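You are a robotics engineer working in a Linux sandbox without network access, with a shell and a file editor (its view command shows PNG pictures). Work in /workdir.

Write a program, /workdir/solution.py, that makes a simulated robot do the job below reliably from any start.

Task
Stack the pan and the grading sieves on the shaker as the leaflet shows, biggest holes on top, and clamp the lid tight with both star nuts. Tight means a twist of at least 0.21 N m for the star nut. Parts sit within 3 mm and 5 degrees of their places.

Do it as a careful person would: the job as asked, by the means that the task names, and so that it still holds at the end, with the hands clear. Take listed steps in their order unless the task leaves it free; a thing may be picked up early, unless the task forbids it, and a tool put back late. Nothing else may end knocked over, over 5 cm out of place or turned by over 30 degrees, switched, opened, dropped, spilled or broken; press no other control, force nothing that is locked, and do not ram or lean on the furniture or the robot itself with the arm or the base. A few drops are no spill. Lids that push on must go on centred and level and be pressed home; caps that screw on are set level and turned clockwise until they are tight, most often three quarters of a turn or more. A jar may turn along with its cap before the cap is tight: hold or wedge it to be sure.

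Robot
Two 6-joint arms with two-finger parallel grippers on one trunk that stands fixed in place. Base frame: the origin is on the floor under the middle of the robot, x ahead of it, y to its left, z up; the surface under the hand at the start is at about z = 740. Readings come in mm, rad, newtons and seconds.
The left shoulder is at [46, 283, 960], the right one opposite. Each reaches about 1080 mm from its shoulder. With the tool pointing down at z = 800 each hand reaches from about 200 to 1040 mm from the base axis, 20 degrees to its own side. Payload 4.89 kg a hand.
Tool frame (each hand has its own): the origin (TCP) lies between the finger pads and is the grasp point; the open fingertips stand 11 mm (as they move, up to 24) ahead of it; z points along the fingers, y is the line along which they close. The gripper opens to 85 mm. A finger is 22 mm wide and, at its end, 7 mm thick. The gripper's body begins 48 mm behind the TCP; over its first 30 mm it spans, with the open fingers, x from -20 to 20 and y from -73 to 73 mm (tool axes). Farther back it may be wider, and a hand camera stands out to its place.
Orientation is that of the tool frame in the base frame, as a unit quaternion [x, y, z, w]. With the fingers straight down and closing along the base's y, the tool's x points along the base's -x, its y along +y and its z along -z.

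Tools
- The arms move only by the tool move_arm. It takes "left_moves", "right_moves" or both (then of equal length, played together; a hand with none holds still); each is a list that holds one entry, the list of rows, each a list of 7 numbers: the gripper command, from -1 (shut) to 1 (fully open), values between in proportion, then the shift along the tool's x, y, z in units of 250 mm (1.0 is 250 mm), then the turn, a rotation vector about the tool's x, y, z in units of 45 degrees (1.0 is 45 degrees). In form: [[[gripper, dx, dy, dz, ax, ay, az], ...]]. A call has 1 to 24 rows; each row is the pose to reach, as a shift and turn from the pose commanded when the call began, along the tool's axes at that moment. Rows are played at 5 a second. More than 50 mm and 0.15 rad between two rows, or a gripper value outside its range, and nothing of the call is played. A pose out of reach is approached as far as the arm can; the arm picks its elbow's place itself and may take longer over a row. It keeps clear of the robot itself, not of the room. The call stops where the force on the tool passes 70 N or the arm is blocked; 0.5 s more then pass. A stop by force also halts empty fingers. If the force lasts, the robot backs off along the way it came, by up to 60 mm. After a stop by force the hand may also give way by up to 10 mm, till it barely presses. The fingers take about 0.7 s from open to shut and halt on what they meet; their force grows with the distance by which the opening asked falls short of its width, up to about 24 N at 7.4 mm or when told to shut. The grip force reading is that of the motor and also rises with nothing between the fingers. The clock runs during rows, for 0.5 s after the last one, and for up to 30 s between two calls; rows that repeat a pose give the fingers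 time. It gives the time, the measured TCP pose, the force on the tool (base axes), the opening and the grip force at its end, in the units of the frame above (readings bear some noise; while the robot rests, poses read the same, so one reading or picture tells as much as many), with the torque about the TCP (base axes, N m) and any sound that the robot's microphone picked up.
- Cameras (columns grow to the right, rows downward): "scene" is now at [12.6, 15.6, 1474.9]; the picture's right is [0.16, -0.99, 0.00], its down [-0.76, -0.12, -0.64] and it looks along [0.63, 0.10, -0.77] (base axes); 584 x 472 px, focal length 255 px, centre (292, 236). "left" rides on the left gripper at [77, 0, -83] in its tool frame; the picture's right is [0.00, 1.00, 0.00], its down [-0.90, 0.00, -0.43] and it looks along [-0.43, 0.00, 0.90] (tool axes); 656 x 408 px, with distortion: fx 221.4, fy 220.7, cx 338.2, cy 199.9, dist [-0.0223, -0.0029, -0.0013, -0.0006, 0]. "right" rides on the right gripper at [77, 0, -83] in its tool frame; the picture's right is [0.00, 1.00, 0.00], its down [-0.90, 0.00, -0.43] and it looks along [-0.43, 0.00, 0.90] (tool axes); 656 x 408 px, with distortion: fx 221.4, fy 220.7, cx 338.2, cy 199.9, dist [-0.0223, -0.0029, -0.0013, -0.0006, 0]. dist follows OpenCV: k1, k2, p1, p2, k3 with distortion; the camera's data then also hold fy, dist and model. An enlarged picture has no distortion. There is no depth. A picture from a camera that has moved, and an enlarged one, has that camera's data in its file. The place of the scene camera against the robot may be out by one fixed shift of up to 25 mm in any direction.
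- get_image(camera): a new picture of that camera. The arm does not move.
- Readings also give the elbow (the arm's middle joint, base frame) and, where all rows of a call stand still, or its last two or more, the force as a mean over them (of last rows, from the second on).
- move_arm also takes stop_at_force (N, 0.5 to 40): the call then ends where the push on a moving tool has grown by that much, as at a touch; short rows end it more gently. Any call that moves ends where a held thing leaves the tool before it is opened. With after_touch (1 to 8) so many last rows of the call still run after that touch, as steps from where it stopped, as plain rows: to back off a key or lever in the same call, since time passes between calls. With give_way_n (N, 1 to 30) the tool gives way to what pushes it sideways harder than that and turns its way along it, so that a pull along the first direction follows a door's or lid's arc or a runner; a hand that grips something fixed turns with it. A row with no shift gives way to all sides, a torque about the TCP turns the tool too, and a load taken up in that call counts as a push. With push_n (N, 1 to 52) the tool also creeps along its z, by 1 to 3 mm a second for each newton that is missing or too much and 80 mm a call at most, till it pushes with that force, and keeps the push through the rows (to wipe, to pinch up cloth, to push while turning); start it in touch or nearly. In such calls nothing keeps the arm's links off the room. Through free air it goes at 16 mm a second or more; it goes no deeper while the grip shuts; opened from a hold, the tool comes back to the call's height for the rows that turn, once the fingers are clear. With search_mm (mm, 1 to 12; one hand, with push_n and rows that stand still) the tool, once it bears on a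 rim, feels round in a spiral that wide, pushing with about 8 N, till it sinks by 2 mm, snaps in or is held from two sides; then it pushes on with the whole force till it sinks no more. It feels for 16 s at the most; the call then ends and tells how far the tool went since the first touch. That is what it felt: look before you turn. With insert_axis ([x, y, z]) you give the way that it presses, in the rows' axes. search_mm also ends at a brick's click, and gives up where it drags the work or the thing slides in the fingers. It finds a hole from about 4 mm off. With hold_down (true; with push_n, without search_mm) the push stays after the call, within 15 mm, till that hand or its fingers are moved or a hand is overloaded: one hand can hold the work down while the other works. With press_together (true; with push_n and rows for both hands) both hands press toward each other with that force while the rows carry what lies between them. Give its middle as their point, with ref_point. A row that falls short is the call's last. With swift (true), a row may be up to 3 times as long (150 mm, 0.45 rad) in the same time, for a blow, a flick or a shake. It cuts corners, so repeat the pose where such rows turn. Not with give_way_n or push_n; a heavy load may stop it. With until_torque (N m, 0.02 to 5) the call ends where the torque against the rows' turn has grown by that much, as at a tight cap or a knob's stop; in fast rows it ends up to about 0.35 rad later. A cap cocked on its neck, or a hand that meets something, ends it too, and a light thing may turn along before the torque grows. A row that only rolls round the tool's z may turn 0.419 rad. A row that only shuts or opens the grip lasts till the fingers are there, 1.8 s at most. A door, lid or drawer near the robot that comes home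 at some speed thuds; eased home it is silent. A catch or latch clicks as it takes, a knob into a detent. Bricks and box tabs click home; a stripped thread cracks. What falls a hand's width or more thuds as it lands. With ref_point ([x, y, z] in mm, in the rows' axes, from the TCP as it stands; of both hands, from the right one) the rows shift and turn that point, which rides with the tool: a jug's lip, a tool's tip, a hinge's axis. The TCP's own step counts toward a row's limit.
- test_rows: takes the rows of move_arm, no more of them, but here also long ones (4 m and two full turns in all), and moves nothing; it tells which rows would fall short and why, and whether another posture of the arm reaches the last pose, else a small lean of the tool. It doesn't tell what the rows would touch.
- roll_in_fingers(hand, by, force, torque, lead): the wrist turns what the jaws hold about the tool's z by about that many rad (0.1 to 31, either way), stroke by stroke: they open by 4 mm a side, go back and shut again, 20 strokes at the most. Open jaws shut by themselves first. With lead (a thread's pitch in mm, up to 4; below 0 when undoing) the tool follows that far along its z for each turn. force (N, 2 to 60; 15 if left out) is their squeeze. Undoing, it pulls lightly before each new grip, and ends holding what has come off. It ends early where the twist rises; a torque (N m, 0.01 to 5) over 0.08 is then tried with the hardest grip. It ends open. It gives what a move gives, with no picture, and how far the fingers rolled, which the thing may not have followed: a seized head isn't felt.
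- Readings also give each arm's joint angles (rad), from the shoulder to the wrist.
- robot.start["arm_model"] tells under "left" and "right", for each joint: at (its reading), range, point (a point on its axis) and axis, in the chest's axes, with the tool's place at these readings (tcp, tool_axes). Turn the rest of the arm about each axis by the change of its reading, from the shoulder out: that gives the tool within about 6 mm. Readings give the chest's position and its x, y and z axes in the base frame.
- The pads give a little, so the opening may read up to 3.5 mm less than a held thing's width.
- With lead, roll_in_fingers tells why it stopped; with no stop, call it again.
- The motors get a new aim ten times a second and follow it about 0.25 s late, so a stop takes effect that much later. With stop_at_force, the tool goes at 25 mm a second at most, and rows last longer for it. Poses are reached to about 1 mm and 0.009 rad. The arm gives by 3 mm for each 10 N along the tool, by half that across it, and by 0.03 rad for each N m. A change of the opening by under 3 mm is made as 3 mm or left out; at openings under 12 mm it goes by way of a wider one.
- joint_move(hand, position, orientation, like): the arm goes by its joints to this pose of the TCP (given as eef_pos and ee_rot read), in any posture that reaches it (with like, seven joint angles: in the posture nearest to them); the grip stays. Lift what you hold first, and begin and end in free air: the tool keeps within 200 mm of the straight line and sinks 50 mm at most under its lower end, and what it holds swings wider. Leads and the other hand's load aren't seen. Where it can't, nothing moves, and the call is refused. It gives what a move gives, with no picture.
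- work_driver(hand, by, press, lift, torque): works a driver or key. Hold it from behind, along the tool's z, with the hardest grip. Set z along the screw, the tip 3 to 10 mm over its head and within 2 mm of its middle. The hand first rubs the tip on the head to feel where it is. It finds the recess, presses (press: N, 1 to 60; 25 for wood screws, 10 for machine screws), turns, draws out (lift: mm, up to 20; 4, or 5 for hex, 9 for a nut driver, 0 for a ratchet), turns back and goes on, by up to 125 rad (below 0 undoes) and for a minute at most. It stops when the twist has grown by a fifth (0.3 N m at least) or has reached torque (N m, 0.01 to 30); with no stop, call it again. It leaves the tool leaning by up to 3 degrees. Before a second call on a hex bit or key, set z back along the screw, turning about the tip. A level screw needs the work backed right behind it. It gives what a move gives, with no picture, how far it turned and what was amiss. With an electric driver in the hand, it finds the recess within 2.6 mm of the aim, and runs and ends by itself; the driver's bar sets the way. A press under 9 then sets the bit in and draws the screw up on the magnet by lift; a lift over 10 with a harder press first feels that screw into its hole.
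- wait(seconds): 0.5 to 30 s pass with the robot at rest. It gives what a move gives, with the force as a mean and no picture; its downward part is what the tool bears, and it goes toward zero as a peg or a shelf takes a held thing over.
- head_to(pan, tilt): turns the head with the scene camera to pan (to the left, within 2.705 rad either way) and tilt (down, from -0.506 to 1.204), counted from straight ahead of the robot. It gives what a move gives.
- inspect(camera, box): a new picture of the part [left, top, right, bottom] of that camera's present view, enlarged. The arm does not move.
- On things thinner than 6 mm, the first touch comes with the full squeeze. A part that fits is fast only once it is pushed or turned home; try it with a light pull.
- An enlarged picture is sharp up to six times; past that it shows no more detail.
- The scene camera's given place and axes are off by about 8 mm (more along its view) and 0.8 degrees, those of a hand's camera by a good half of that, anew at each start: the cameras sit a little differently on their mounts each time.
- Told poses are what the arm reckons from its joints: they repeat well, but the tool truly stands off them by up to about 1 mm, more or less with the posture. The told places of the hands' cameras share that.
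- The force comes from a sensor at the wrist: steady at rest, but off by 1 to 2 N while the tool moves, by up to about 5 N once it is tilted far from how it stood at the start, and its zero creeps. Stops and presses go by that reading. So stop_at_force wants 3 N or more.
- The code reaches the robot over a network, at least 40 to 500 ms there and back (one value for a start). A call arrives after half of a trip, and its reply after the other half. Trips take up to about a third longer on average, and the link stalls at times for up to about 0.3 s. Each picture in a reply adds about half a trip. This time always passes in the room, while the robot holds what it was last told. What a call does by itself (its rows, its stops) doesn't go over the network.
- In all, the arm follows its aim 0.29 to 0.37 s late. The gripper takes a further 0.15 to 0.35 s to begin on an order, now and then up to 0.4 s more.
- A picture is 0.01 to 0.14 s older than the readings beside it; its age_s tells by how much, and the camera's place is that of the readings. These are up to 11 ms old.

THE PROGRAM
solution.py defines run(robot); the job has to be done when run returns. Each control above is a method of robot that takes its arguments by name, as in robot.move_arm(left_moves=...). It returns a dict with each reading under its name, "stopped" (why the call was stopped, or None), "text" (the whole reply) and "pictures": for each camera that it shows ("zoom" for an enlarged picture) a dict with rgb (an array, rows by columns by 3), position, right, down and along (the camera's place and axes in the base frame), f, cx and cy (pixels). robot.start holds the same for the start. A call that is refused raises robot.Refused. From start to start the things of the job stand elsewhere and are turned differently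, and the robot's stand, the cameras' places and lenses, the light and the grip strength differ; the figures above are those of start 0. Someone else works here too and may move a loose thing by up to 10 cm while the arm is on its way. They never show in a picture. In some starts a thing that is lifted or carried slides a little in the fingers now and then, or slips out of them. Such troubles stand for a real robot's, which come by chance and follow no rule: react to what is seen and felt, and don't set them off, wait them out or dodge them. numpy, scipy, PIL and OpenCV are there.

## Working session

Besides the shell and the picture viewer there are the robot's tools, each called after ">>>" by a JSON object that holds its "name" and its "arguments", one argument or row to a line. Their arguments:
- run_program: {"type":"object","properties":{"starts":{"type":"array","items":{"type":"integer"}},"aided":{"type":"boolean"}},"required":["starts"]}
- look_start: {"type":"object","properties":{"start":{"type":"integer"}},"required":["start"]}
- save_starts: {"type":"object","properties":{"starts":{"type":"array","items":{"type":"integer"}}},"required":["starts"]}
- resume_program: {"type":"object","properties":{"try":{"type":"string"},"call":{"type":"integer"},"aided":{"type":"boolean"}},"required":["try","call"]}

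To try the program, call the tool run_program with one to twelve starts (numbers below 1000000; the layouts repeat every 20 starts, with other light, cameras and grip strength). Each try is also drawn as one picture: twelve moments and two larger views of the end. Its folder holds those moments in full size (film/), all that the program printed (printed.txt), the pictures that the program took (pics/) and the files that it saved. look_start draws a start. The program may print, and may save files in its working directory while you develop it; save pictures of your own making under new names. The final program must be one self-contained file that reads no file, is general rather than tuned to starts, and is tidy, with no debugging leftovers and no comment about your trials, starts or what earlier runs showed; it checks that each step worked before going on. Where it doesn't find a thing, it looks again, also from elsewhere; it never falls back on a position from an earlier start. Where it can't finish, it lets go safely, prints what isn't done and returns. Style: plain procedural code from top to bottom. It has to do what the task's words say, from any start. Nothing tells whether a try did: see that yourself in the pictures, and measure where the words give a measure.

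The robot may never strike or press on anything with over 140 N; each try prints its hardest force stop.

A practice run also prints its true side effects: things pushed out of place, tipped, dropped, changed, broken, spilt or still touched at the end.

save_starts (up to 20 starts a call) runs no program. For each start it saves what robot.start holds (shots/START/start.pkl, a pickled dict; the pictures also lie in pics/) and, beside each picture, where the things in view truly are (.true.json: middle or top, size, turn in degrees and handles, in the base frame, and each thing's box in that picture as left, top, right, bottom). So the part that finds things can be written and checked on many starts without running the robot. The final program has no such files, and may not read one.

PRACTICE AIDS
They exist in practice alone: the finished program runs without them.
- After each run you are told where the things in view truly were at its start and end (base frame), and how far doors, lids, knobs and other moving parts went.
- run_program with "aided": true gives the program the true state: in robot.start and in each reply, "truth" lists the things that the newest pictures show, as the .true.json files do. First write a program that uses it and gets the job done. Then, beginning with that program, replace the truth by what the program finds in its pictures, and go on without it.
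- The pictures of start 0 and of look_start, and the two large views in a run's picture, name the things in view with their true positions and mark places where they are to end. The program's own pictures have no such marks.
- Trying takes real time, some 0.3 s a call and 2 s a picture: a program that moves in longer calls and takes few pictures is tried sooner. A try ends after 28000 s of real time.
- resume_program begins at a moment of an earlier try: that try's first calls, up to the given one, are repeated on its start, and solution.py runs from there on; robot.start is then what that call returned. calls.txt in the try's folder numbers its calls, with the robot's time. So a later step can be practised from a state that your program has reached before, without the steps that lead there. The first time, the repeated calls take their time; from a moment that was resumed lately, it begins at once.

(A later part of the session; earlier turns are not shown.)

```bash
cd /workdir && sed -n 1,520p solution.py
```

```text
"""Stack the pan and the sieves on the shaker, put the lid on and clamp it with both star nuts.

Lengths are in mm, angles in rad, poses are 4 x 4 matrices. A part's own frame lies at the
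middle of its underside with z up. The shaker's frame lies on its deck at the middle of the
seat ring, with the posts on its y axis and x pointing away from the robot.
"""
from itertools import chain

import cv2
import numpy as np
from scipy import ndimage
from scipy.optimize import least_squares
from scipy.sparse.csgraph import dijkstra
from scipy.spatial.transform import Rotation

DEG = np.pi / 180

# The leaflet's order from the bottom up: the pan, then holes of 5.6, 6.0, 6.3, 6.7 and 7.1 mm.
STACK = ("pan", "blue sieve", "green sieve", "yellow sieve", "red sieve", "black sieve", "lid")
NUTS = ("first nut", "second nut")
POSTS = {"left post": 1, "right post": -1}

# Sizes of the things.
TABLE_Z = 740.0
DECK_HEIGHT, DECK_HALF = 44.0, (67.0, 92.0)
SEAT_RADII, SEAT_HEIGHT = (49.1, 56.1), 6.0
POST_Y, POST_HEIGHT, POST_RADIUS, POST_TIP_RADIUS = 70.0, 201.0, 4.0, 3.0
RIM_RADII, SIEVE_HEIGHT, STACK_STEP = (48.65, 51.6), 34.0, 28.0
LEDGE_RADII, LEDGE_HEIGHT = (43.5, 49.0), 8.0
BAR_HALF, BAR_TOP, HOLE_RADIUS, LID_RADIUS, DISC_TOP = (85.0, 14.0), 17.0, 4.75, 52.0, 9.0
NUT_HEIGHT, NUT_LEAD_IN, THREAD_PITCH = 20.0, 8.0, 1.25
HUB_RADII, STAR_MIDDLE, STAR_RADIUS, LOBES = (4.3, 9.6), 13.5, 15.6, 0.07
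STAR_PROFILE = ((9.6, 7), (13.65, 7), (14.85, 8), (14.85, 18.6), (13.55, 20), (3.97, 20))

# How each part is handled.
#   blocks   cover it: (half length, half width, rounding, top)
#   grip     the TCP's place in it, which repeats `spins` times round its axis
#   opening  of the fingers around it;  widths  the range that they read when they hold it
#   engages  how far over its seat it first meets what it goes on
#   slides   how far it may shift and turn in the fingers, along and about the tool's axes
SIEVE = {"blocks": ((0, 0, 52, 34),), "grip": (0, 50, 35), "spins": 24, "opening": 26, "widths": (1.5, 9),
         "engages": 6, "slides": (3, 0, 4, 0.02, 0.12, 0)}
LID = {"blocks": ((0, 0, 52, 9), (85, 14, 0, 17), (0, 0, 12, 41)), "grip": (0, 0, 35), "spins": 2,
       "opening": 46, "widths": (20, 33), "engages": 24, "slides": (3, 0.5, 3, 0.03, 0.1, 0.05)}
NUT = {"blocks": ((0, 0, 16, 20),), "grip": (0, 0, 27), "spins": 24, "opening": 44, "widths": (16, 35),
       "engages": NUT_LEAD_IN, "slides": (3, 0.5, 3, 0.03, 0.1, 0.3)}
PARTS = {**dict.fromkeys(STACK, SIEVE), "lid": LID, **dict.fromkeys(NUTS, NUT)}

# Where a part is tried, counted from its seat, while it catches on the way in.
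AIMS = ((0, 0), (1.1, 0), (-1.1, 0), (0, 1.1), (0, -1.1), (0, 0), (1.5, 1.5), (-1.5, -1.5), (1.5, -1.5), (-1.5, 1.5))

# The hand's greatest lean near the table, and how far ahead of the TCP the pads hold a thing.
LEAN_LIMIT, PAD_DEPTH = 45 * DEG, 16.0

# Twists of a nut in N m: it has met the lid, what the task asks, what it is tightened to.
SNUG, TIGHT, TIGHTEN_TO = 0.12, 0.21, 0.32

# Sizes of the arms.
ARMS, OTHER = {"left": 1, "right": -1}, {"left": "right", "right": "left"}
SHOULDER = (60.0, 420.0, 960.0)
UPPER_ARM, FOREARM, WRIST_LINK, WRIST_OFFSET, HAND_LENGTH = 425.0, 392.0, 100.0, 134.0, 242.0
ROLL_LIMIT = 168 * DEG
ROW_SHIFT, ROW_TURN, ROW_ROLL = 46.0, 0.125, 0.41

# The room that a way should leave round the arm, and the room below which it goes slowly.
MARGIN, NARROW = 20.0, 15.0

# The cost of a grasp after which the part has to be put down and taken anew.
REGRASP_COST = 350.0


# ---------------------------------------------------------------- poses

def pose(shift=(0, 0, 0), turn=(0, 0, 0)):
    """Pose, or stack of poses, from a shift and a rotation vector."""
    shift, turn = np.broadcast_arrays(np.array(shift, float), np.array(turn, float))
    matrix = np.zeros(shift.shape[:-1] + (4, 4))
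    matrix[..., :3, :3] = Rotation.from_rotvec(turn.reshape(-1, 3).copy()).as_matrix().reshape(turn.shape + (3,))
    matrix[..., :3, 3] = shift
    matrix[..., 3, 3] = 1
    return matrix


def placed(frame, points):
    """Points (N x 3) of a frame, or of each of a stack of frames, in the base frame."""
    return np.asarray(points, float) @ np.swapaxes(frame[..., :3, :3], -1, -2) + frame[..., None, :3, 3]


def relative(frame, other):
    return np.linalg.inv(frame) @ other


def raised(frame, height):
    return pose((0, 0, height)) @ frame


def spun(frame, angle):
    return frame @ pose(turn=np.multiply.outer(angle, (0, 0, 1)))


def tilt_of(frame):
    return np.arccos(np.clip(frame[..., 2, 2], -1, 1))


def wrapped(angle):
    return (angle + np.pi) % (2 * np.pi) - np.pi


def length(vectors):
    return np.linalg.norm(vectors, axis=-1)


def unit(vectors):
    return vectors / np.maximum(length(vectors), 1e-9)[..., None]


def lean_to(up):
    """The level rotation vector that leans the base's z to the unit vector up."""
    return unit(np.cross((0, 0, 1), up)) * np.arccos(np.clip(up[..., 2:], -1, 1))


def yaw_of(frame):
    """The turn about z that is left of a pose once its lean is taken out."""
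    return np.arctan2(frame[..., 1, 0] - frame[..., 0, 1], frame[..., 0, 0] + frame[..., 1, 1])


def toppled(name, frame):
    return name in NUTS and tilt_of(frame) > 20 * DEG


def star_height(tilt):
    """How high the middle of a nut's star is over what the nut lies on."""
    on_hub = HUB_RADII[1] * np.sin(tilt) + STAR_MIDDLE * np.cos(tilt)
    return max(on_hub, STAR_RADIUS * np.sin(tilt) + (NUT_HEIGHT - STAR_MIDDLE) * abs(np.cos(tilt)))


def resting(foot, tilt, spin):
    """Pose of a nut that lies with its star over the level pose foot."""
    return spun(foot @ pose((0, 0, star_height(tilt)), (0, tilt, 0)), spin) @ pose((0, 0, -STAR_MIDDLE))


def footing(name, frame):
    """The level pose under the star of a toppled nut; for anything else its own pose."""
    if not toppled(name, frame):
        return frame
    return pose(placed(frame, [(0, 0, STAR_MIDDLE)])[0] - (0, 0, star_height(tilt_of(frame))))


# ---------------------------------------------------------------- pictures

def told_camera(picture):
    axes = np.column_stack([picture["right"], picture["down"], picture["along"]])
    return pose(picture["position"], Rotation.from_matrix(axes).as_rotvec())


def make_view(picture, camera):
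    return {"rgb": np.ascontiguousarray(picture["rgb"], np.uint8), "camera": camera,
            "focal": np.array([picture["f"], picture.get("fy", picture["f"])]),
            "centre": np.array([picture["cx"], picture["cy"]]) - 0.5,
            "dist": picture.get("dist"), "edges": {}}


def project(view, points):
    """Pixels of points in the base frame; far outside the picture for points out of sight."""
    local = (points - view["camera"][:3, 3]) @ view["camera"][:3, :3]
    flat = local[..., :2] / np.maximum(local[..., 2:], 1e-3)
    if view["dist"] is not None:
        k1, k2, p1, p2, k3 = view["dist"]
        x, y = flat[..., 0], flat[..., 1]
        r2 = x * x + y * y
        gain = 1 + r2 * (k1 + r2 * (k2 + r2 * k3))
        bent = np.stack([x * gain + 2 * p1 * x * y + p2 * (r2 + 2 * x * x),
                         y * gain + 2 * p2 * x * y + p1 * (r2 + 2 * y * y)], -1)
        flat = np.where(r2[..., None] < 5, bent, flat)
    return flat * view["focal"] + view["centre"]


def in_picture(view, pixels, border=0):
    size = np.array(view["rgb"].shape[1::-1]) - 1
    return ((pixels >= border) & (pixels <= size - border)).all(-1)


def sample(image, pixels):
    grid = np.clip(pixels, -9, 9999).astype(np.float32).reshape(-1, pixels.shape[-2], 2)
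    values = cv2.remap(image, grid, None, cv2.INTER_LINEAR)
    return values.reshape(pixels.shape[:-1] + image.shape[2:])


def pixels_per_mm(view, point):
    return view["focal"][0] / max((point - view["camera"][:3, 3]) @ view["camera"][:3, 2], 20)


def behind_hand(view, points):
    """Which of the points the fingers or the gripper's body hide from the hand's camera."""
    hidden = np.zeros(points.shape[:-1], bool)
    if "tool" not in view:
        return hidden
    local = (points - view["tool"][:3, 3]) @ view["tool"][:3, :3]
    eye = relative(view["tool"], view["camera"])[:3, 3]
    for x, tips in ((19, -12), (12, 25), (0, 25), (-12, 25)):
        share = (eye[0] - x) / np.maximum(eye[0] - local[..., 0], 1e-6)
        crossing = eye + share[..., None] * (local - eye)
        outward, z = np.abs(crossing[..., 1]) - view["width"] / 2, crossing[..., 2]
        finger = (z < tips) & (outward > -1) & (outward < 9 + 0.55 * (25 - z))
        hidden |= (share < 1) & (finger | (z < -49))
    return hidden


def edge_field(view, blur):
    """Per pixel: the colour gradient's doubled direction, faded out where it is weak, and its size."""
    if blur not in view["edges"]:
        smooth = cv2.GaussianBlur(np.sqrt(view["rgb"].astype(np.float32) + 8), (0, 0), blur)
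        gx, gy = cv2.Sobel(smooth, -1, 1, 0), cv2.Sobel(smooth, -1, 0, 1)
        xx, yy, xy = (gx * gx).sum(2), (gy * gy).sum(2), (gx * gy).sum(2)
        size = np.sqrt(xx + yy) + 1e-6
        fade = 1 / (size * (size + 2.5 * np.median(size)))
        view["edges"][blur] = np.dstack([(xx - yy) * fade, 2 * xy * fade, size])
    return view["edges"][blur]


def edge_match(field, normals):
    """From -1 to 1: how well sampled edges run across the given normals."""
    nx, ny = normals[..., 0], normals[..., 1]
    return field[..., 0] * (nx * nx - ny * ny) + field[..., 1] * 2 * nx * ny


# ---------------------------------------------------------------- outlines and their fit
# An outline is an array N x 2 x 3: points on a part's edges, each with a near neighbour.

def circle(radius, z, count, middle=(0, 0), lobes=0.0):
    angle = np.linspace(0, 2 * np.pi, count, endpoint=False)[:, None] + (0, 0.002)
    radius = radius * (1 + lobes * np.cos(6 * angle))
    return np.stack([middle[0] + radius * np.cos(angle), middle[1] + radius * np.sin(angle),
                     np.full_like(angle, z)], -1)


def rectangle(half, z, spacing):
    corners = np.array([(x * half[0], y * half[1], z) for x, y in ((1, 1), (-1, 1), (-1, -1), (1, -1))])
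    sides = []
    for first, last in zip(corners, np.roll(corners, -1, 0)):
        share = np.linspace(0.07, 0.93, max(12, int(length(last - first) / spacing)))[:, None] + (0, 0.001)
        sides.append(first + share[..., None] * (last - first))
    return np.concatenate(sides)


def nut_contour(eye):
    """The contours of a nut's star and hub, seen from any side."""
    rings = np.stack([circle(radius, z, 132, lobes=LOBES) for radius, z in STAR_PROFILE])
    outward = np.cross(rings[:-1, :, 1] - rings[:-1, :, 0], np.diff(rings[:, :, 0], axis=0))
    shows = (outward * (eye - rings[:-1, :, 0])).sum(-1) > 0
    edges = [rings[1:-1][shows[1:] != shows[:-1]], circle(HUB_RADII[1], 0, 80)]
    if eye[2] < -0.3 * length(eye):
        edges.append(circle(HUB_RADII[0], 0, 36))
    for ring, height in ((circle(HUB_RADII[1], 0, 132), 6), (rings[2], 10)):
        aside = np.cross(unit((ring[:, 0] - eye) * (1, 1, 0)), eye)[:, 2]
        line = np.linspace(1, height, int(2 * height * length(unit(eye)[:2])))[:, None] + (0, 0.01)
        edges += [ring[index, 0] + line[..., None] * (0, 0, 1) for index in (aside.argmin(), aside.argmax())]
    edges = np.concatenate(edges)
    rays = edges[:, :1] + np.arange(1, 32)[:, None] * unit(eye - edges[:, :1])
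    radius, z = length(rays[..., :2]), rays[..., 2]
    inside = (z < NUT_HEIGHT) & ((z > 0) & (radius < 9.4) | (z > STAR_PROFILE[0][1]) & (radius < 13.5))
    return edges[~inside.any(1)]


def outline_of(name, eye):
    """The edges of a thing that show from the point eye, given in the thing's frame."""
    if name == "shaker":
        rings = [circle(radius, SEAT_HEIGHT, 120) for radius in SEAT_RADII]
        for ring, outward in zip(rings, (-1, 1)):
            wall_shows = outward * ((eye[:2] - ring[:, 0, :2]) * ring[:, 0, :2]).sum(1) > 0
            ring[wall_shows, :, 2] = 0
        return np.concatenate(rings)
    if name == "post":
        across = POST_RADIUS * unit(np.array([-eye[1], eye[0], 0]))
        axis = (np.linspace(-22, -4, 14)[:, None] + (0, 0.01))[..., None] * (0, 0, 1)
        return np.concatenate([circle(POST_TIP_RADIUS, 0, 48), axis + across, axis - across])
    if name == "lid":
        disc = circle(LID_RADIUS, DISC_TOP, 70)
        holes = [circle(HOLE_RADIUS, BAR_TOP, 30, (x, 0)) for x in (POST_Y, -POST_Y)]
        return np.concatenate([rectangle(BAR_HALF, BAR_TOP, 4), disc[np.abs(disc[:, 0, 1]) > 20]] + holes)
    if name == "toppled nut":
        return nut_contour(eye)
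    if name in NUTS:
        return np.concatenate([circle(*STAR_PROFILE[-2], 132, lobes=LOBES), circle(*STAR_PROFILE[-1], 66, lobes=LOBES)])
    rim = [circle(RIM_RADII[0], SIEVE_HEIGHT - 0.5, 110), circle(RIM_RADII[1], SIEVE_HEIGHT, 110)]
    ledge = np.concatenate([circle(radius, LEDGE_HEIGHT, 110) for radius in LEDGE_RADII])
    at_rim = ledge[:, 0] + (eye - ledge[:, 0]) * (SIEVE_HEIGHT - LEDGE_HEIGHT) / max(eye[2] - LEDGE_HEIGHT, 1)
    shoulder = circle(RIM_RADII[1], SEAT_HEIGHT, 110)
    facing = ((eye[:2] - shoulder[:, 0, :2]) * unit(shoulder[:, 0, :2])).sum(1)
    return np.concatenate(rim + [ledge[length(at_rim[:, :2]) < RIM_RADII[0] - 2], shoulder[facing > 0.08 * eye[2]]])


def drawn(view, outline, frame):
    """Pixels and unit normals of an outline at a pose, or at each of a stack of poses."""
    pixels = project(view, placed(frame, outline[:, 0]))
    along = unit(project(view, placed(frame, outline[:, 1])) - pixels)
    return pixels, along[..., ::-1] * (1, -1)


def unhidden(view, outline, frame):
    points = placed(frame, outline[:, 0])
    return outline[in_picture(view, project(view, points), 4) & ~behind_hand(view, points)]


def nearest_edges(view, pixels, normals, reach):
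    """The best edge within reach pixels along each normal, and which points have one."""
    steps = np.linspace(-reach, reach, int(8 * reach) + 1)
    field = sample(edge_field(view, 1.2), pixels[:, None] + steps[:, None] * normals[:, None])
    match = edge_match(field, normals[:, None])
    size = ndimage.gaussian_filter1d(field[..., 2], 2, axis=1, mode="nearest")
    peak = (size == ndimage.maximum_filter1d(size, 3, axis=1)) & (match > 0.3)
    peak[:, [0, -1]] = False
    best = (peak * match * np.exp(-(steps / reach) ** 2)).argmax(1)
    return pixels + steps[best, None] * normals, peak.any(1)


def search_outline(view, outline, frames_at, spread, blurs):
    """Evolve a crowd of parameter sets, from blurred edges to sharp ones; gives the best set."""
    rng = np.random.default_rng(0)
    crowd = rng.normal(size=(4000, 6)) * spread * rng.uniform(0.1, 1.3, (4000, 1))
    for blur in np.repeat(blurs, 4):
        pixels, normals = drawn(view, outline, frames_at(crowd))
        score = edge_match(sample(edge_field(view, blur), pixels), normals).mean(1)
        score -= 0.003 * ((crowd / spread) ** 2).sum(1)
        elite = crowd[np.argsort(-score)[:40]]
        a, b, c = elite[rng.integers(40, size=(3, 500))]
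        children = a + (b - c) * rng.uniform(0, 0.8, (500, 1)) + rng.normal(size=(500, 6)) * spread * 0.02
        crowd = np.vstack([elite, children])
    return elite[0]


def fit_thing(view, name, guess, spread, pivot=None):
    """Pose of a thing near a guess, and the share of its outline that lies on edges.

    spread tells how far it may have shifted along and turned about the axes of pivot.
    """
    outline = outline_of(name, relative(guess, view["camera"])[:3, 3])
    pivot = guess if pivot is None else pivot
    spread, rest = np.maximum(spread, 1e-3), relative(pivot, guess)

    def frames_at(x):
        return pivot @ pose(x[..., :3], x[..., 3:]) @ rest

    shown = unhidden(view, outline, guess)
    if len(shown) < 0.3 * len(outline):
        return guess, 0.0
    coarse = min(0.06 * length(outline[:, 0, :2]).max(), 1.2) * pixels_per_mm(view, guess[:3, 3])
    x = search_outline(view, shown, frames_at, spread, np.geomspace(max(coarse, 1.5), 1.5, 4).round(1))
    outline = outline_of(name, relative(frames_at(x), view["camera"])[:3, 3])
    shown = unhidden(view, outline, frames_at(x))
    if len(shown) < 0.3 * len(outline):
        return guess, 0.0
    for reach in (4, 3, 2.5):
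        pixels, normals = drawn(view, shown, frames_at(x))
        edges, found = nearest_edges(view, pixels, normals, reach)

        def misfit(x):
            gaps = ((project(view, placed(frames_at(x), shown[:, 0])) - edges) * normals).sum(1)
            return np.concatenate([gaps[found], 1.5 * x / spread])

        x = least_squares(misfit, x, x_scale=spread, loss="soft_l1", f_scale=0.6).x
    return frames_at(x), (np.abs(misfit(x)[:-6]) < 1.3).sum() / len(shown)


def line_of_sight(view, frame):
    """A pose at the frame's origin whose z points to the camera."""
    return pose(frame[:3, 3], lean_to(unit(view["camera"][:3, 3] - frame[:3, 3])))


# ---------------------------------------------------------------- spotting things by colour
# A look is a set of rings around a thing's axis: (colour, height, from radius, to radius, weight).
# A weight below zero counts against the colour; "edge" stands for edges that run along the ring.

LOOKS = {
    "shaker": (("dim", 47, 50, 55, 1), ("edge", 47, 46, 59, 1), ("grey", 47, 0, 42, 1),
               ("dim", 47, 0, 42, -2), ("grey", 47, 61, 66, 2), ("dim", 47, 61, 66, -1)),
    "pan": (("edge", 34, 48, 54, 1.5), ("grey", 12, 0, 30, 1), ("black", 12, 0, 45, -3),
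            ("black", 28, 48, 52, -1.5), ("coloured", 34, 36, 62, -8), ("wood", 12, 68, 80, 0.5)),
    "lid": (("grey", 22, 26, 42, 1), ("black", 34, 0, 9, 1), ("black", 22, 30, 60, -3),
            ("edge", 9, 49, 55, 0.5), ("wood", 22, 68, 80, 0.7)),
    "black sieve": (("black", 22, 48, 52, 1.5), ("edge", 34, 48, 54, 0.5), ("wood", 22, 70, 80, 0.7)),
    **dict.fromkeys(NUTS, (("black", 13, 0, 12, 1), ("dim", 13, 10, 15, 2), ("black", 13, 23, 32, -4),
                           ("edge", 13, 13, 19, 1), ("coloured", 13, 0, 30, -2), ("wood", 13, 23, 40, 0.2))),
    "toppled nut": (("black", 13, 0, 16, 0.7), ("dim", 13, 0, 15, 1), ("black", 13, 23, 30, -3),
                    ("edge", 13, 12, 19, 1), ("grey", 13, 0, 12, -0.5)),
    **{colour + " sieve": ((colour, 22, 48, 52, 1), (colour, 22, 0, 22, -1), (colour, 22, 72, 80, -1))
       for colour in ("blue", "green", "yellow", "red")}}


def ramp(values, low, high):
    return np.clip((values - low) / (high - low), 0, 1)


def colours_of(view):
    """Maps from 0 to 1 for each colour, judged against the wood of the table in the same picture."""
    if "colours" not in view:
        logs = np.log(cv2.GaussianBlur(view["rgb"].astype(np.float32), (0, 0), 0.6) + 10)
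        a, b = logs[..., 0] - logs[..., 1], logs[..., 1] - logs[..., 2]
        woody = (np.abs(a - 0.27) < 0.17) & (np.abs(b - 0.52) < 0.25) & (logs[..., 0] > 4.6)
        wood = np.median(logs[woody], 0) if woody.mean() > 0.05 else np.log(np.float32([185, 145, 90]))
        a, b = a - wood[0] + wood[1], b - wood[1] + wood[2]
        maps = {"blue": ramp(a, -0.3, -0.5) * ramp(b, -0.55, -0.75),
                "green": ramp(a, -0.35, -0.55) * ramp(b, -0.35, -0.15),
                "yellow": ramp(b - 1.3 * a, 0.2, 0.55) * ramp(a, -0.35, -0.2),
                "red": ramp(a, 0.45, 0.75)}
        maps["coloured"] = np.clip(sum(maps.values()), 0, 1)
        maps["black"] = ramp(logs.max(2) - wood[0], -0.6, -1.1) * (1 - maps["coloured"])
        maps["dim"] = ramp(logs.max(2) - wood[0], 0.0, -0.5)
        rest = 1 - maps["coloured"] - maps["black"]
        maps["grey"] = rest * ramp(a + b, -0.18, -0.36)
        maps["wood"] = rest - maps["grey"]
        view["colours"] = maps
    return view["colours"]


def spot(view, name, middle, reach):
    """Likely places of a thing within reach of middle and level with it: (score, place), best first."""
    steps = np.arange(-reach - 81, reach + 82, 3.0)
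    grid = np.stack(np.broadcast_arrays(middle[0] + steps[:, None], middle[1] + steps, middle[2]), -1)
    down, across = np.mgrid[-81:82:3, -81:82:3].astype(np.float32)
    radius, doubled = np.hypot(down, across), 2 * np.arctan2(down, across)
    shown = (in_picture(view, project(view, grid)) & ~behind_hand(view, grid)).astype(np.float32)
    score = (np.hypot(steps[:, None], steps) < reach).astype(np.float32)
    pixels = {height: project(view, grid + (0, 0, height)) for height in {ring[1] for ring in LOOKS[name]}}
    for colour, height, inner, outer, weight in LOOKS[name]:
        ring = ((radius >= inner) & (radius <= outer)).astype(np.float32)
        ring /= ring.sum()
        if colour == "edge":
            field = edge_field({"rgb": sample(view["rgb"], pixels[height]), "edges": {}}, 0.7)
            share = (cv2.filter2D(field[..., 0] * shown, -1, ring * np.cos(doubled))
                     + cv2.filter2D(field[..., 1] * shown, -1, ring * np.sin(doubled))) / 0.7
        else:
            share = cv2.filter2D(sample(colours_of(view)[colour], pixels[height]) * shown, -1, ring)
        share = np.clip(share / np.maximum(cv2.filter2D(shown, -1, ring), 0.6), 0.05, 1)
        score *= (share if weight > 0 else 1.05 - share) ** abs(weight)
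    score = 0.8 * score + 0.2 * cv2.GaussianBlur(score, (0, 0), 2)
    peaks = (score == ndimage.maximum_filter(score, 17 if "nut" in name else 45)) & (score > 0.1)
    order = np.argsort(-score[peaks])[:8]
    return list(zip(score[peaks][order], grid[peaks][order]))


def ring_name(view, place):
    """Which sieve's colour shows at a place; the pan has none of them."""
    scores = {name: max([0] + [score for score, _ in spot(view, name, place, 15)]) for name in STACK[1:-1]}
    return max(scores, key=scores.get) if max(scores.values()) > 0.18 else "pan"


# ---------------------------------------------------------------- the arms and the room around them
# A station is a tool pose as six numbers: its place, its lean about x and y, and its yaw.

DOWN = pose(turn=(0, np.pi, 0))


def shoulder_of(arm):
    return np.multiply(SHOULDER, (1, ARMS[arm], 1))


def posture(arm, tools):
    """The arm's joints for tool poses, its heading, its wrist's roll and the reach that it has to spare."""
    shoulder = shoulder_of(arm)
    wrist = tools[..., :3, 3] - HAND_LENGTH * tools[..., :3, 2]
    out = (wrist - shoulder)[..., :2]
    heading = (np.arctan2(out[..., 1], out[..., 0])
               + ARMS[arm] * np.arcsin(np.minimum(WRIST_OFFSET / length(out), 1)))
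    across = np.stack([-np.sin(heading), np.cos(heading), 0 * heading], -1)
    link = unit(np.cross(tools[..., :3, 2], across))
    knuckle = wrist - WRIST_LINK * link
    cuff = knuckle + ARMS[arm] * WRIST_OFFSET * across
    span, along = length(cuff - shoulder)[..., None], unit(cuff - shoulder)
    foot = (UPPER_ARM ** 2 - FOREARM ** 2 + span ** 2) / (2 * span)
    elbow = shoulder + foot * along + np.sqrt(np.maximum(UPPER_ARM ** 2 - foot ** 2, 0)) * np.cross(along, across)
    roll = np.arctan2((link * tools[..., :3, 1]).sum(-1), -(link * tools[..., :3, 0]).sum(-1))
    spare = np.minimum(UPPER_ARM + FOREARM - 2 - span[..., 0], length(out) - 270)
    return {"joints": (wrist, knuckle, cuff, elbow), "heading": heading, "roll": roll,
            "spare": np.minimum(spare, 200 * (ROLL_LIMIT - np.abs(roll)))}


def station_of(arm, tools):
    upright, heading = tools @ DOWN, posture(arm, tools)["heading"]
    yaw = heading + wrapped(yaw_of(upright) - heading)
    return np.concatenate([tools[..., :3, 3], lean_to(upright[..., :3, 2])[..., :2], yaw[..., None]], -1)


def tools_at(stations):
    return spun(pose(stations[..., :3], stations[..., 3:] * (1, 1, 0)), stations[..., 5]) @ DOWN


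def rows_between(first, last):
    return np.maximum(length((last - first)[..., :3]) / ROW_SHIFT, length((last - first)[..., 3:]) / ROW_TURN)


def tool_of(job, arm):
    now = job["now"]
    return pose(now[arm + "_eef_pos"], Rotation.from_quat(now[arm + "_ee_rot"]).as_rotvec())


def parking(arm):
    return tools_at(np.array([390, 480 * ARMS[arm], 1060, 0, 0, 0.0]))


def post_tip(shaker, post):
    return shaker @ pose((0, POSTS[post] * POST_Y, POST_HEIGHT))


def arm_balls(arm, tools, width, held=None):
    """Middles and radii of balls that cover the arm, the hand and what it holds."""
    finger = ((6.5, 3.5, 18, 7), (-6.5, 3.5, 18, 7), (0, 4, 5, 12), (0, 8, -12, 17), (0, 12, -42, 24))
    fingers = [(x, side * (width / 2 + out), z, radius) for side in (1, -1) for x, out, z, radius in finger]
    knuckles = [(0, side * (46 + 0.15 * width), -66, 17) for side in (1, -1)]
    body = [(0, 0, z, 41) for z in (-85, -115, -145, -175, -205)]
    plug_and_camera = [(-40, 0, -96, 18), (-40, 0, -114, 18), (77, 0, -88, 24), (60, 0, -125, 26)]
    hand = np.array(fingers + knuckles + body + plug_and_camera)
    wrist, knuckle, cuff, elbow = posture(arm, tools)["joints"]
    links = [(wrist + share * (knuckle - wrist), 50) for share in (0, 0.4, 0.8, 1.25)]
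    links += [(knuckle + share * (cuff - knuckle), 62) for share in (0.35, 0.65, 0.95, 1.25)]
    links += [(cuff + share * (elbow - cuff), 62) for share in np.linspace(0.1, 1, 9)]
    middles = [placed(tools, hand[:, :3]), np.stack([middle for middle, _ in links], -2)]
    radii = [hand[:, 3], [radius for _, radius in links]]
    if held:
        for half_x, half_y, rounding, _ in PARTS[held["name"]]["blocks"]:
```

```bash
cd /workdir && sed -n 520,1040p solution.py
```

```text
        for half_x, half_y, rounding, _ in PARTS[held["name"]]["blocks"]:
            edge = rectangle((half_x, half_y), DISC_TOP, 20)[::2] if half_x else circle(rounding, 0, 16)
            middles.append(placed(tools @ held["pose"], edge[:, 0]))
            radii.append(np.zeros(len(edge)))
    return np.concatenate(middles, -2), np.concatenate(radii)


def obstacles(job):
    """Blocks by name, with the frame they stand in.

    The leaflet and the tins stand at the back: a slope shuts that off, as far as the part to fetch allows.
    """
    shaker = job["shaker"]
    foot, head = np.maximum(shaker[0, 3] + (185, 275), min(job["fetching at"] + 75, shaker[0, 3] + 335))
    back = pose((foot, 0, shaker[2, 3] - DECK_HEIGHT), (0, np.arctan2(head - foot, 270), 0))
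    found = {"table": (shaker, [(2000, 2000, 0, -DECK_HEIGHT)]),
             "back": (back @ pose((1000, 0, 0)), [(1000, 2000, 0, 3000)]),
             "deck": (shaker, [(*DECK_HALF, 0, 0), (58, 116, 0, 8 - DECK_HEIGHT), (0, 0, 56, SEAT_HEIGHT)])}
    found.update({post: (post_tip(shaker, post), [(0, 0, POST_RADIUS, 0)]) for post in POSTS})
    found.update({name: (footing(name, frame), PARTS[name]["blocks"]) for name, frame in job["things"].items()})
    return found


def block_gaps(job, points, without=None, floor=0):
    """Distance of points from the nearest obstacle that stands higher than floor."""
    gaps = np.full(points.shape[:-1], np.inf)
    for name, (frame, blocks) in obstacles(job).items():
        blocks = [block for block in blocks if name != without and frame[2, 3] + block[3] > floor]
        if blocks:
            x, y, z = np.moveaxis((points - frame[:3, 3]) @ frame[:3, :3], -1, 0)
            for half_x, half_y, rounding, top in blocks:
                beside = corner_gap(np.abs(x) - half_x, np.abs(y) - half_y) - rounding
                gaps = np.minimum(gaps, corner_gap(beside, z - top))
    return gaps


def corner_gap(a, b):
    return np.hypot(np.maximum(a, 0), np.maximum(b, 0)) + np.minimum(np.maximum(a, b), 0)


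def clearance(job, arm, tools, width, held=None, without=None, floor=0):
    """For each tool pose the arm's distance from anything else; far below zero where it cannot reach."""
    middles, radii = arm_balls(arm, tools, width, held)
    others, their_radii = arm_balls(OTHER[arm], parking(OTHER[arm]), 85)
    squares = (middles ** 2).sum(-1)[..., None] + (others ** 2).sum(-1) - 2 * middles @ others.T
    apart = (np.sqrt(np.abs(squares)) - their_radii).min(-1) - MARGIN
    gaps = (np.minimum(block_gaps(job, middles, without, floor), apart) - radii).min(-1)
    return np.where(posture(arm, tools)["spare"] >= 0, gaps, -999)


def route(job, arm, goal, width):
    """Stations of a short clear way from where the tool is to a goal pose, or None."""
    held, rng = job[arm]["held"], np.random.default_rng(0)
    ends = station_of(arm, np.stack([tool_of(job, arm), goal]))
    end_gaps = clearance(job, arm, tools_at(ends), width, held)
    if end_gaps[1] < 0:
        return None

    def clear(stations):
        eased = np.maximum(end_gaps, -30) - 3 + 2 * rows_between(stations[:, None], ends)
        return clearance(job, arm, tools_at(stations), width, held) >= np.minimum(eased.min(1), MARGIN)

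    between = ends[0] + np.linspace(0, 1, 4)[:, None] * (ends[1] - ends[0])
    detours = np.array([(-back, 0, up, 0, 0, 0) for back in (0, 70, 160, 280) for up in (0, 30, 110, 200)])
    scattered = ends[0] + rng.uniform(0, 1, (160, 1)) * (ends[1] - ends[0])
    scattered += rng.normal(size=(160, 6)) * (130, 150, 0, 0.1, 0.1, 0.6) + (-60, 0, 0, 0, 0, 0)
    scattered[:, 2] += rng.exponential(60, 160)
    nodes = np.vstack([(between[:, None] + detours[1:]).reshape(-1, 6), scattered])
    nodes = np.vstack([ends, nodes[clear(nodes)]])
    costs = rows_between(nodes[:, None], nodes) + 0.004 * length(nodes[:, None, :3] - nodes[:, :3]) + 2
    checked = np.zeros(costs.shape, bool)
    for _ in range(1500):
        totals, before = dijkstra(costs, indices=1, return_predecessors=True)
        if np.isinf(totals[0]):
            break
        way = [0]
        while way[-1] != 1:
            way.append(before[way[-1]])
        for a, b in zip(way, way[1:]):
            count = int(5 * rows_between(nodes[a], nodes[b])) + 3
            if not checked[a, b] and not clear(np.linspace(nodes[a], nodes[b], count)[1:-1]).all():
                costs[a, b] = costs[b, a] = np.inf
            checked[a, b] = checked[b, a] = True
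        if np.isfinite(costs[way[:-1], way[1:]]).all():
            return nodes[way]
    return None


# ---------------------------------------------------------------- moving

def send(job, arm, steps, widths, **options):
    """One call with steps from the commanded pose; tells whether it ran to its end."""
    turns = Rotation.from_matrix(steps[:, :3, :3]).as_rotvec()
    grips = np.broadcast_to(widths, len(steps)) / 42.5 - 1
    return send_rows(job, arm, np.column_stack([grips, steps[:, :3, 3] / 250, turns / (45 * DEG)]), **options)


def send_rows(job, arm, rows, **options):
    job["now"] = job["robot"].move_arm(**{arm + "_moves": [rows.tolist()]}, **options)
    job[arm].update(width=(rows[-1, 0] + 1) * 42.5, parked=False)
    return not job["now"]["stopped"]


def rows_along(stations, step=ROW_SHIFT):
    """Stations a row apart that lead through the given ones in straight lines, resting at each."""
    rows = [stations[0]]
    for first, last in zip(stations, stations[1:]):
        count = int(max(rows_between(first, last), length((last - first)[:3]) / step)) + 1
        rows += [*np.linspace(first, last, count + 1)[1:], last]
    return np.array(rows)


def follow(job, arm, rows, width=None, **options):
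    """Play stations row by row; tells whether nothing stopped the arm or held it back."""
    width = job[arm]["width"] if width is None else width
    for batch in np.array_split(np.vstack([rows, rows[-1:]]), len(rows) // 23 + 1):
        here = station_of(arm, tool_of(job, arm))
        if rows_between(here, batch[0]) > 2:
            return False
        if rows_between(here, batch[0]) > 1:
            batch = np.vstack([(here + batch[0]) / 2, batch])
        if not send(job, arm, relative(tool_of(job, arm), tools_at(batch)), width, **options):
            return False
    return True


def straight(job, arm, goal, step=ROW_SHIFT, **options):
    ends = station_of(arm, np.stack([tool_of(job, arm), goal]))
    return follow(job, arm, rows_along(ends, step)[1:], **options)


def set_fingers(job, arm, width):
    send(job, arm, pose(np.zeros((3, 3))), width)


def go_round(job, arm, goal, width=None):
    """Bring the tool to a pose by a clear way, feeling along where that is narrow; tells whether it arrived."""
    opening = job["now"][arm + "_width"] if width is None else width
    stations = route(job, arm, goal, opening)
    if stations is None:
        return False
    rows = rows_along(stations)
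    gaps = clearance(job, arm, tools_at(np.linspace(rows[:-1], rows[1:], 5)), opening, job[arm]["held"])
    narrow = ndimage.binary_closing(np.pad(gaps.min(0) < NARROW, 2), np.ones(3))[2:-2]
    cuts = np.flatnonzero(np.diff(narrow)) + 1
    for stretch, careful in zip(np.split(rows[1:], cuts), narrow[[0, *cuts]]):
        if not follow(job, arm, stretch, width, **({"stop_at_force": 8} if careful else {})):
            return False
    return length(relative(tool_of(job, arm), goal)[:3, 3]) < 8


def park(job, arm):
    if not job[arm]["parked"]:
        if not (go_round(job, arm, parking(arm)) or go_round(job, arm, parking(arm))):
            raise RuntimeError(f"the {arm} arm cannot get out of the way")
        job[arm]["parked"] = True


def travel(job, arm, goal, width=None):
    """The arms work one at a time: the other one is parked first."""
    park(job, OTHER[arm])
    return go_round(job, arm, goal, width)


# ---------------------------------------------------------------- looking

def take_picture(job, camera, lens, points=None, border=0):
    """A camera's whole picture, or its part around some points enlarged, with a border in mm."""
    if points is not None:
        pixels, size = project(lens, points), np.array(lens["rgb"].shape[1::-1])
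        pad = border * pixels_per_mm(lens, points.mean(0))
        low, high = np.clip(pixels.min(0) - pad, 0, size), np.clip(pixels.max(0) + pad, 0, size)
        if (high - low).min() > 20:
            return job["robot"].inspect(camera=camera, box=[*low.tolist(), *high.tolist()])["pictures"]["zoom"]
    return job["robot"].get_image(camera=camera)["pictures"][camera]


def scene_view(job, points=None, border=0):
    picture = take_picture(job, "scene", job["scene"], points, border)
    return make_view(picture, pose(job["scene shift"]) @ told_camera(picture))


def hand_view(job, arm, points=None, border=0):
    hand = job[arm]
    lens = dict(hand["lens"], camera=tool_of(job, arm) @ hand["mount"] @ hand["correction"])
    picture = take_picture(job, arm, lens, points, border)
    told = pose(-hand["bias"]) @ told_camera(picture)
    return dict(make_view(picture, told @ hand["correction"]), told=told,
                tool=told @ np.linalg.inv(hand["mount"]), width=job["now"][arm + "_width"])


def close_up(job, arm, name, frame, border=12):
    """An enlarged view of a thing that lies at about this pose."""
    return hand_view(job, arm, placed(frame, outline_of(name, np.array([1.0, 0, 200]))[:, 0]), border)


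def go_to_see(job, arm, target, distance, lean, yaw):
    """Point a hand's camera at a target, leaning in from the arm's side, and more so if need be."""
    out = unit((target - shoulder_of(arm)) * (1, 1, 0))
    eye = job[arm]["mount"][:3, 3]
    for more in range(0, 40, 6):
        turn = np.cross(out, (0, 0, 1)) * (lean + more) * DEG
        tool = (spun(pose(target, turn), np.arctan2(out[1], out[0]) + yaw * DEG) @ DOWN
                @ pose(-eye - distance * np.array([-0.2, 0, 0.98])))
        if clearance(job, arm, tool, 30) > 1.5 * MARGIN and posture(arm, tool)["spare"] > 10:
            return travel(job, arm, tool, 30)
    return False


# ---------------------------------------------------------------- the shaker and the cameras' mounts
# Views of the seat ring: distance, lean and yaw in degrees, and whether to picture the table too.

RING_VIEWS = ((400, 20, 0, False), (220, 45, -30, False), (260, 30, -100, False),
              (350, -5, -30, True), (260, 30, 70, False), (360, 0, 150, True))


def find_shaker(job):
    """Rough place of the shaker from the head's camera, which is turned about if it does not show."""
    pan, tilt = job["now"]["head pan, tilt"]
    for turn in (0, 0.5, -0.5):
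        if turn:
            job["now"] = job["robot"].head_to(pan=pan + turn, tilt=tilt)
            job["scene"] = scene_view(job)
        spots = spot(job["scene"], "shaker", (700, 0, TABLE_Z), 600)
        if spots and spots[0][0] > 0.15:
            job["shaker"] = pose(spots[0][1] + (0, 0, DECK_HEIGHT))
            return
    raise RuntimeError("the shaker is not in sight")


def ring_edges(job, view):
    """Points on the seat ring with their edges and normals in a view, or None if it does not show."""
    spots = spot(view, "shaker", job["shaker"][:3, 3] - (0, 0, DECK_HEIGHT), 66)
    if not spots:
        return None
    guess = pose(spots[0][1] + (0, 0, DECK_HEIGHT))
    ring, quality = fit_thing(view, "shaker", guess, (2, 2, 10, 0.015, 0.015, 0.01), line_of_sight(view, guess))
    if quality < 0.55:
        return None
    shown = unhidden(view, outline_of("shaker", relative(ring, view["camera"])[:3, 3]), ring)
    pixels, normals = drawn(view, shown, ring)
    edges, found = nearest_edges(view, pixels, normals, 2.5)
    return {"view": view, "ring": ring, "points": shown[found, 0], "edges": edges[found], "normals": normals[found]}


def deck_yaw(views, middle):
    """The turn at which the deck's four sides lie best on edges of the views."""
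    sides = np.stack([rectangle(np.add(DECK_HALF, more), -1, 100) for more in np.arange(-3, 3.1, 0.25)])
    best = 0.0
    for reach, count, blur in ((90 * DEG, 121, 3.0), (2 * DEG, 81, 1.5)):
        yaws, score = best + np.linspace(-reach, reach, count), 0
        for view in views:
            pixels, normals = drawn(view, sides.reshape(-1, 2, 3), spun(pose(middle), yaws))
            field = sample(edge_field(view, blur), pixels)
            match = edge_match(field, normals) * np.sqrt(field[..., 2])
            score += match.reshape(count, len(sides), 4, -1).mean(3).max(1).sum(1)
        best = yaws[score.argmax()]
    return best


def calibrate(job, arm):
    """Find how the hand's camera sits and where the shaker stands, from views of the seat ring."""
    hand, sights, overviews = job[arm], [], []
    for distance, lean, yaw, overview in RING_VIEWS:
        if go_to_see(job, arm, job["shaker"][:3, 3], distance, lean, ARMS[arm] * yaw):
            sight = ring_edges(job, close_up(job, arm, "shaker", job["shaker"], 35 if sights else 60))
            if sight:
                sights.append(dict(sight, tool=tool_of(job, arm)))
                job["shaker"][:2, 3] = sight["ring"][:2, 3]
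            if overview:
                overviews.append(hand_view(job, arm))
    if len(sights) < 3:
        raise RuntimeError(f"the {arm} hand cannot see the shaker's seat")

    tools, told = np.stack([s["tool"] for s in sights]), np.stack([s["view"]["told"] for s in sights])

    def told_misfit(x):
        gaps = placed(tools, [x[:3]])[:, 0] + x[3:] - told[:, :3, 3]
        return np.concatenate([gaps.ravel(), 0.15 * x[3:]])

    eye, hand["bias"] = least_squares(told_misfit, np.zeros(6)).x.reshape(2, 3)
    hand["mount"] = pose(eye, Rotation.from_matrix(relative(tools, told)[:, :3, :3]).mean().as_rotvec())

    def ring_misfit(x):
        gaps = [x[:3] * 0.1, x[3:6] * 60]
        for sight in sights:
            view = sight["view"]
            view["camera"] = pose(-hand["bias"]) @ view["told"] @ pose(x[:3], x[3:6])
            across = ((project(view, sight["points"] + x[6:]) - sight["edges"]) * sight["normals"]).sum(1)
            gaps.append(across / pixels_per_mm(view, x[6:]))
        return np.concatenate(gaps)

    x = least_squares(ring_misfit, np.concatenate([np.zeros(6), job["shaker"][:3, 3]]),
                      x_scale=np.repeat((1, 0.003, 1), 3), loss="soft_l1", f_scale=0.5).x
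    hand["correction"] = pose(x[:3], x[3:6])
    hand["shaker"] = spun(pose(x[6:]), deck_yaw([sight["view"] for sight in sights], x[6:]))
    job["shaker"] = hand["shaker"].copy()
    for view in overviews:
        view["camera"] = pose(-hand["bias"]) @ view["told"] @ hand["correction"]
    return overviews


# ---------------------------------------------------------------- finding the parts

def table_under(job, place):
    return np.array([place[0], place[1], job["shaker"][2, 3] - DECK_HEIGHT])


def on_stack(job, frame):
    place = relative(job["shaker"], frame)[:3, 3]
    return length(place[:2]) < 45 and place[2] > -20


def assign(job, sightings, least):
    """Give each thing the best of its sightings (score, name, place) that is free; gives their names.

    Big things choose before the nuts, and things that lie where they lay before those that do not.
    """
    things = job["things"]

    def rank(sighting):
        score, name, place = sighting
        stays = name in things and length(place - things[name][:3, 3]) < 25
        return score + 0.3 * stays + 2 * (name not in NUTS)

    open_names = {name for _, name, _ in sightings}
    taken = {name: frame[:3, 3] for name, frame in things.items()
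             if name not in open_names and name not in job["done"]}
    seen = []
    for score, name, place in sorted(sightings, key=rank, reverse=True):
        crowded = any(length((place - at)[:2]) < (28 if other in NUTS else 55) for other, at in taken.items())
        if score > least and name not in seen and not crowded:
            things[name] = spun(pose(place), yaw_of(things.get(name, pose())))
            taken[name] = place
            seen.append(name)
    for name in open_names.intersection(things).difference(seen):
        if any(length(things[name][:3, 3] - at) < 25 for at in taken.values()):
            del things[name]
    return seen


def sightings_in(job, views, names, middle, reach):
    return [(score * (1.2 if "tool" in view else 1), name, place) for view in views for name in names
            for score, place in spot(view, name, middle, reach)
            if "nut" in name or np.abs(relative(job["shaker"], pose(place))[:2, 3]).max() > 80]


def scene_views(job):
    """Enlarged views of the table to the left and to the right of the shaker, with both arms parked."""
    for arm in ARMS:
        park(job, arm)
    middle = table_under(job, job["shaker"][:3, 3])
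    return [scene_view(job, middle[None] + (-80, side * 250, 0), 330) for side in (1, -1)]


def survey(job):
    """Locate the shaker with both hands and note where the parts lie."""
    find_shaker(job)
    rough = job["shaker"][:3, 3].copy()
    scenes = scene_views(job)
    overviews = calibrate(job, "left") + calibrate(job, "right")
    job["scene shift"] = (job["shaker"][:3, 3] - rough) * (1, 1, 0)
    for view in scenes + [job["scene"]]:
        view["camera"] = pose(job["scene shift"]) @ view["camera"]
    middle = table_under(job, job["shaker"][:3, 3] - (40, 0, 0))
    assign(job, sightings_in(job, scenes, PARTS, middle, 540) + sightings_in(job, overviews, PARTS, middle, 330), 0.3)
    job["first places"] = np.array([frame[:3, 3] for frame in job["things"].values()] + [middle])


def fit_toppled(view, foot):
    """Pose of a nut that lies on its side or upside down near the level pose foot, and the fit's quality."""
    turns = [(np.pi / 2, yaw * DEG) for yaw in range(0, 360, 15)] + [(np.pi, 0)]
    shifts = pose([(x, y, 0) for x in range(-14, 15, 2) for y in range(-14, 15, 2) if x * x + y * y < 220])
    field, ranked = edge_field(view, max(1.5, round(0.8 * pixels_per_mm(view, foot[:3, 3]), 1))), []
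    for frame in [resting(spun(foot, yaw), tilt, spin * DEG) for tilt, yaw in turns for spin in (0, 20, 40)]:
        pixels, normals = drawn(view, nut_contour(relative(frame, view["camera"])[:3, 3]), shifts @ frame)
        score = edge_match(sample(field, pixels), normals).mean(1)
        ranked.append((score.max(), shifts[score.argmax()] @ frame))
    fits = []
    for _, frame in sorted(ranked, key=lambda entry: -entry[0])[:4]:
        for spread in ((1.5, 1.5, 2, 0.2, 0.2, 0.2), (0.5, 0.5, 2, 0.05, 0.05, 0.05)):
            pivot = line_of_sight(view, frame @ pose((0, 0, STAR_MIDDLE)))
            frame, quality = fit_thing(view, "toppled nut", frame, spread, pivot)
        fits.append((frame, quality * (tilt_of(frame) > 50 * DEG)))
    frame, quality = max(fits, key=lambda fit: fit[1])
    floats, sight = (footing(NUTS[0], frame) - foot)[2, 3], line_of_sight(view, frame)[:3, 2]
    return pose(-sight * floats / sight[2] * (abs(floats) < 7)) @ frame, quality


def fit_lying(view, name, guess):
    """Pose of a thing that was spotted at guess: as guessed if that fits, else at any height and lean."""
    if name == "lid":
        turned = spun(guess, np.arange(0, 180, 2) * DEG)
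        pixels, normals = drawn(view, rectangle(BAR_HALF, BAR_TOP, 4), turned)
        guess = turned[edge_match(sample(edge_field(view, 5), pixels), normals).mean(1).argmax()]
    spin = 0.3 if name in NUTS else 0.06
    best = fit_thing(view, name, guess, (3, 3, 0.7, 0.005, 0.005, spin))
    for lift, wide in ((0, (5, 5, 12, 0.12, 0.12, spin)), (15, (8, 8, 20, 0.3, 0.3, 0.3))):
        if best[1] < 0.7:
            frame = pose(lift * line_of_sight(view, guess)[:3, 2]) @ guess
            for spread in (wide, (1, 1, 3, 0.04, 0.04, 0.04)):
                frame, quality = fit_thing(view, name, frame, spread, line_of_sight(view, frame @ pose((0, 0, 20))))
            edge_on = tilt_of(relative(frame, line_of_sight(view, frame))) > 62 * DEG
            if quality > best[1] + 0.12 and tilt_of(frame) < 50 * DEG and not edge_on:
                best = frame, quality
    if name in NUTS:
        frame, quality = fit_toppled(view, guess)
        if quality > min(best[1] + 0.1, 0.68 if tilt_of(frame) > 150 * DEG else 1):
            best = frame, quality
    return best


def guesses_for(job, view, name, middle, reach):
    """Where a view seems to show a thing, on the table or on top of something: (score, pose), best first."""
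    table, last = table_under(job, middle), footing(name, job["things"].get(name, pose()))
    stack = DECK_HEIGHT + STACK_STEP * min(len(job["done"]), len(STACK) - 1) + DISC_TOP
    guesses = [(0.5, last)] if last[2, 3] > table[2] + 5 else []
    for height in (0, DECK_HEIGHT if name in NUTS else SIEVE_HEIGHT, stack):
        for score, place in spot(view, "toppled nut" if name in NUTS else name, table + (0, 0, height), reach):
            if not height:
                guesses.append((score + 0.3 * (length(place - last[:3, 3]) < 25), pose(place)))
            elif block_gaps(job, place, name, place[2] - 12) < (12 if name in NUTS else 45):
                guesses.append((0.7 * score, pose(place)))
    return sorted([guess for guess in guesses if has_room(job, name, guess[1])], key=lambda guess: -guess[0])


def has_room(job, name, frame):
    """No thing lies inside the shaker or the stack, and no nut where the other one is."""
    place, things = footing(name, frame)[:3, 3], job["things"]
    twins = [footing(other, things[other]) for other in things if {name, other} == set(NUTS)]
    built = {**job, "things": {other: things[other] for other in job["done"]}, "fetching at": place[0]}
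    return block_gaps(built, place) > -11 and all(length(twin[:3, 3] - place) > 22 for twin in twins)


def locate(job, arm, name, middle, reach):
    """Enlarge what may be the thing until its outline fits, and note its neighbours; tells whether it did."""
    things, view = job["things"], hand_view(job, arm)
    for score, guess in guesses_for(job, view, name, middle, reach)[:4]:
        frame, quality = fit_lying(close_up(job, arm, name, guess, 45 if name == "lid" else 20), name, guess)
        if (quality > 0.6 - 0.16 * min(score, 1) and has_room(job, name, frame)
                and (PARTS[name] is not SIEVE or on_stack(job, frame) or ring_name(view, frame[:3, 3]) == name)):
            things[name] = frame
            near = {other: at[:3, 3] for other, at in things.items()
                    if other != name and other not in job["done"] and length((at - frame)[:3, 3]) < 220}
            assign(job, [(score, other, place) for other, at in near.items()
                         for score, place in spot(view, other, table_under(job, at), 135)], 0.4)
            return True
    return False


def look_over(job, name, target):
    """Look for a thing from high over a place, with the hand of that side if it gets there."""
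    for arm in sorted(ARMS, key=lambda arm: ARMS[arm] * (job["shaker"][1, 3] - target[1])):
        if go_to_see(job, arm, target, 400, 0, ARMS[arm] * 140):
            return locate(job, arm, name, target, 400)
    return False


def search(job, name, last=None):
    """Look for a missing thing around its last place, where the head sees something like it, then all over."""
    middle = table_under(job, job["shaker"][:3, 3])
    if last is not None and look_over(job, name, table_under(job, last)):
        return
    hints = sightings_in(job, scene_views(job), ["toppled nut" if name in NUTS else name], middle, 700)
    targets = [place for score, _, place in sorted(hints, key=lambda hint: -hint[0])
               if score > 0.25 and has_room(job, name, pose(place))][:2]
    targets += [middle + (ahead, side * aside, 0) for side in (1, -1)
                for ahead, aside in ((-220, 130), (70, 120), (0, 380))]
    if not any(look_over(job, name, target) for target in targets):
        job["things"].pop(name, None)
        raise RuntimeError(f"the {name} cannot be found")


# ---------------------------------------------------------------- picking and placing

def seats_of(job, arm, name):
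    """The poses in which a part may be put on."""
    shaker, turns = job[arm]["shaker"], np.pi / 2 + np.linspace(0, 2 * np.pi, PARTS[name]["spins"], endpoint=False)
    if name in STACK:
        return spun(raised(shaker, STACK_STEP * STACK.index(name)), turns)
    taken = [np.sign(relative(shaker, job["things"][nut])[1, 3]) for nut in NUTS if nut in job["done"]]
    return np.concatenate([spun(raised(post_tip(shaker, post), -NUT_LEAD_IN), turns)
                           for post, side in POSTS.items() if side not in taken])


def way_in(job, name, seats):
    """A part comes in level from the shaker's front, since the posts stand close on both sides."""
    over = raised(seats, PARTS[name]["engages"] + (22 if PARTS[name] is SIEVE else 14))
    return pose(-job["shaker"][:3, 0] * (60 if name in NUTS else 125)) @ over, over


def strain(job, arm, tools, name, bottom):
    """Cost of handling a part whose underside is at bottom: it grows near obstacles and at full stretch."""
    gaps = clearance(job, arm, tools, PARTS[name]["opening"], without=name, floor=bottom + 10)
    cost = 500 * ramp(gaps, 6, 0) + 70 * ramp(gaps, 15, 0) ** 2 + 25 * ramp(gaps, 35, 0)
    return np.where(gaps > 0, cost + 35 * ramp(posture(arm, tools)["spare"], 60, 0) ** 2, np.inf)


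def best_seat(job, arm, name, in_hand, start):
    """The seat that is easiest to reach with a part held so, and its cost, for each station in start."""
    seats = seats_of(job, arm, name)
    tools = np.stack([*np.linspace(*way_in(job, name, seats), 8), seats]) @ np.linalg.inv(in_hand)
    costs = strain(job, arm, tools, name, seats[0, 2, 3]).max(0)
    if name in NUTS:
        turning = posture(arm, spun(pose(seats[:, :3, 3] + NUT["grip"]), yaw_of(tools[-1] @ DOWN)) @ DOWN)
        awkward = (turning["spare"] < 2) | (np.abs(turning["roll"]) > 155 * DEG)
        costs[awkward | (tilt_of(tools[0] @ DOWN) > 10 * DEG)] = np.inf
    costs = costs + rows_between(start[..., None, :], station_of(arm, tools[0]))
    return seats[costs.argmin(-1)], costs.min(-1)


def leaned(pads, lean):
    """The tool pose that has its pads at the pose pads, leaned about the line along which they close."""
    return pads @ pose(turn=(0, lean, 0)) @ pose((0, 0, -PAD_DEPTH))


def lifting_strain(job, arm, tools, name, bottom):
    return strain(job, arm, np.stack([raised(tools, height) for height in (0, 35, 70)]), name, bottom).max(0)


def effort(job, arm, tools):
```

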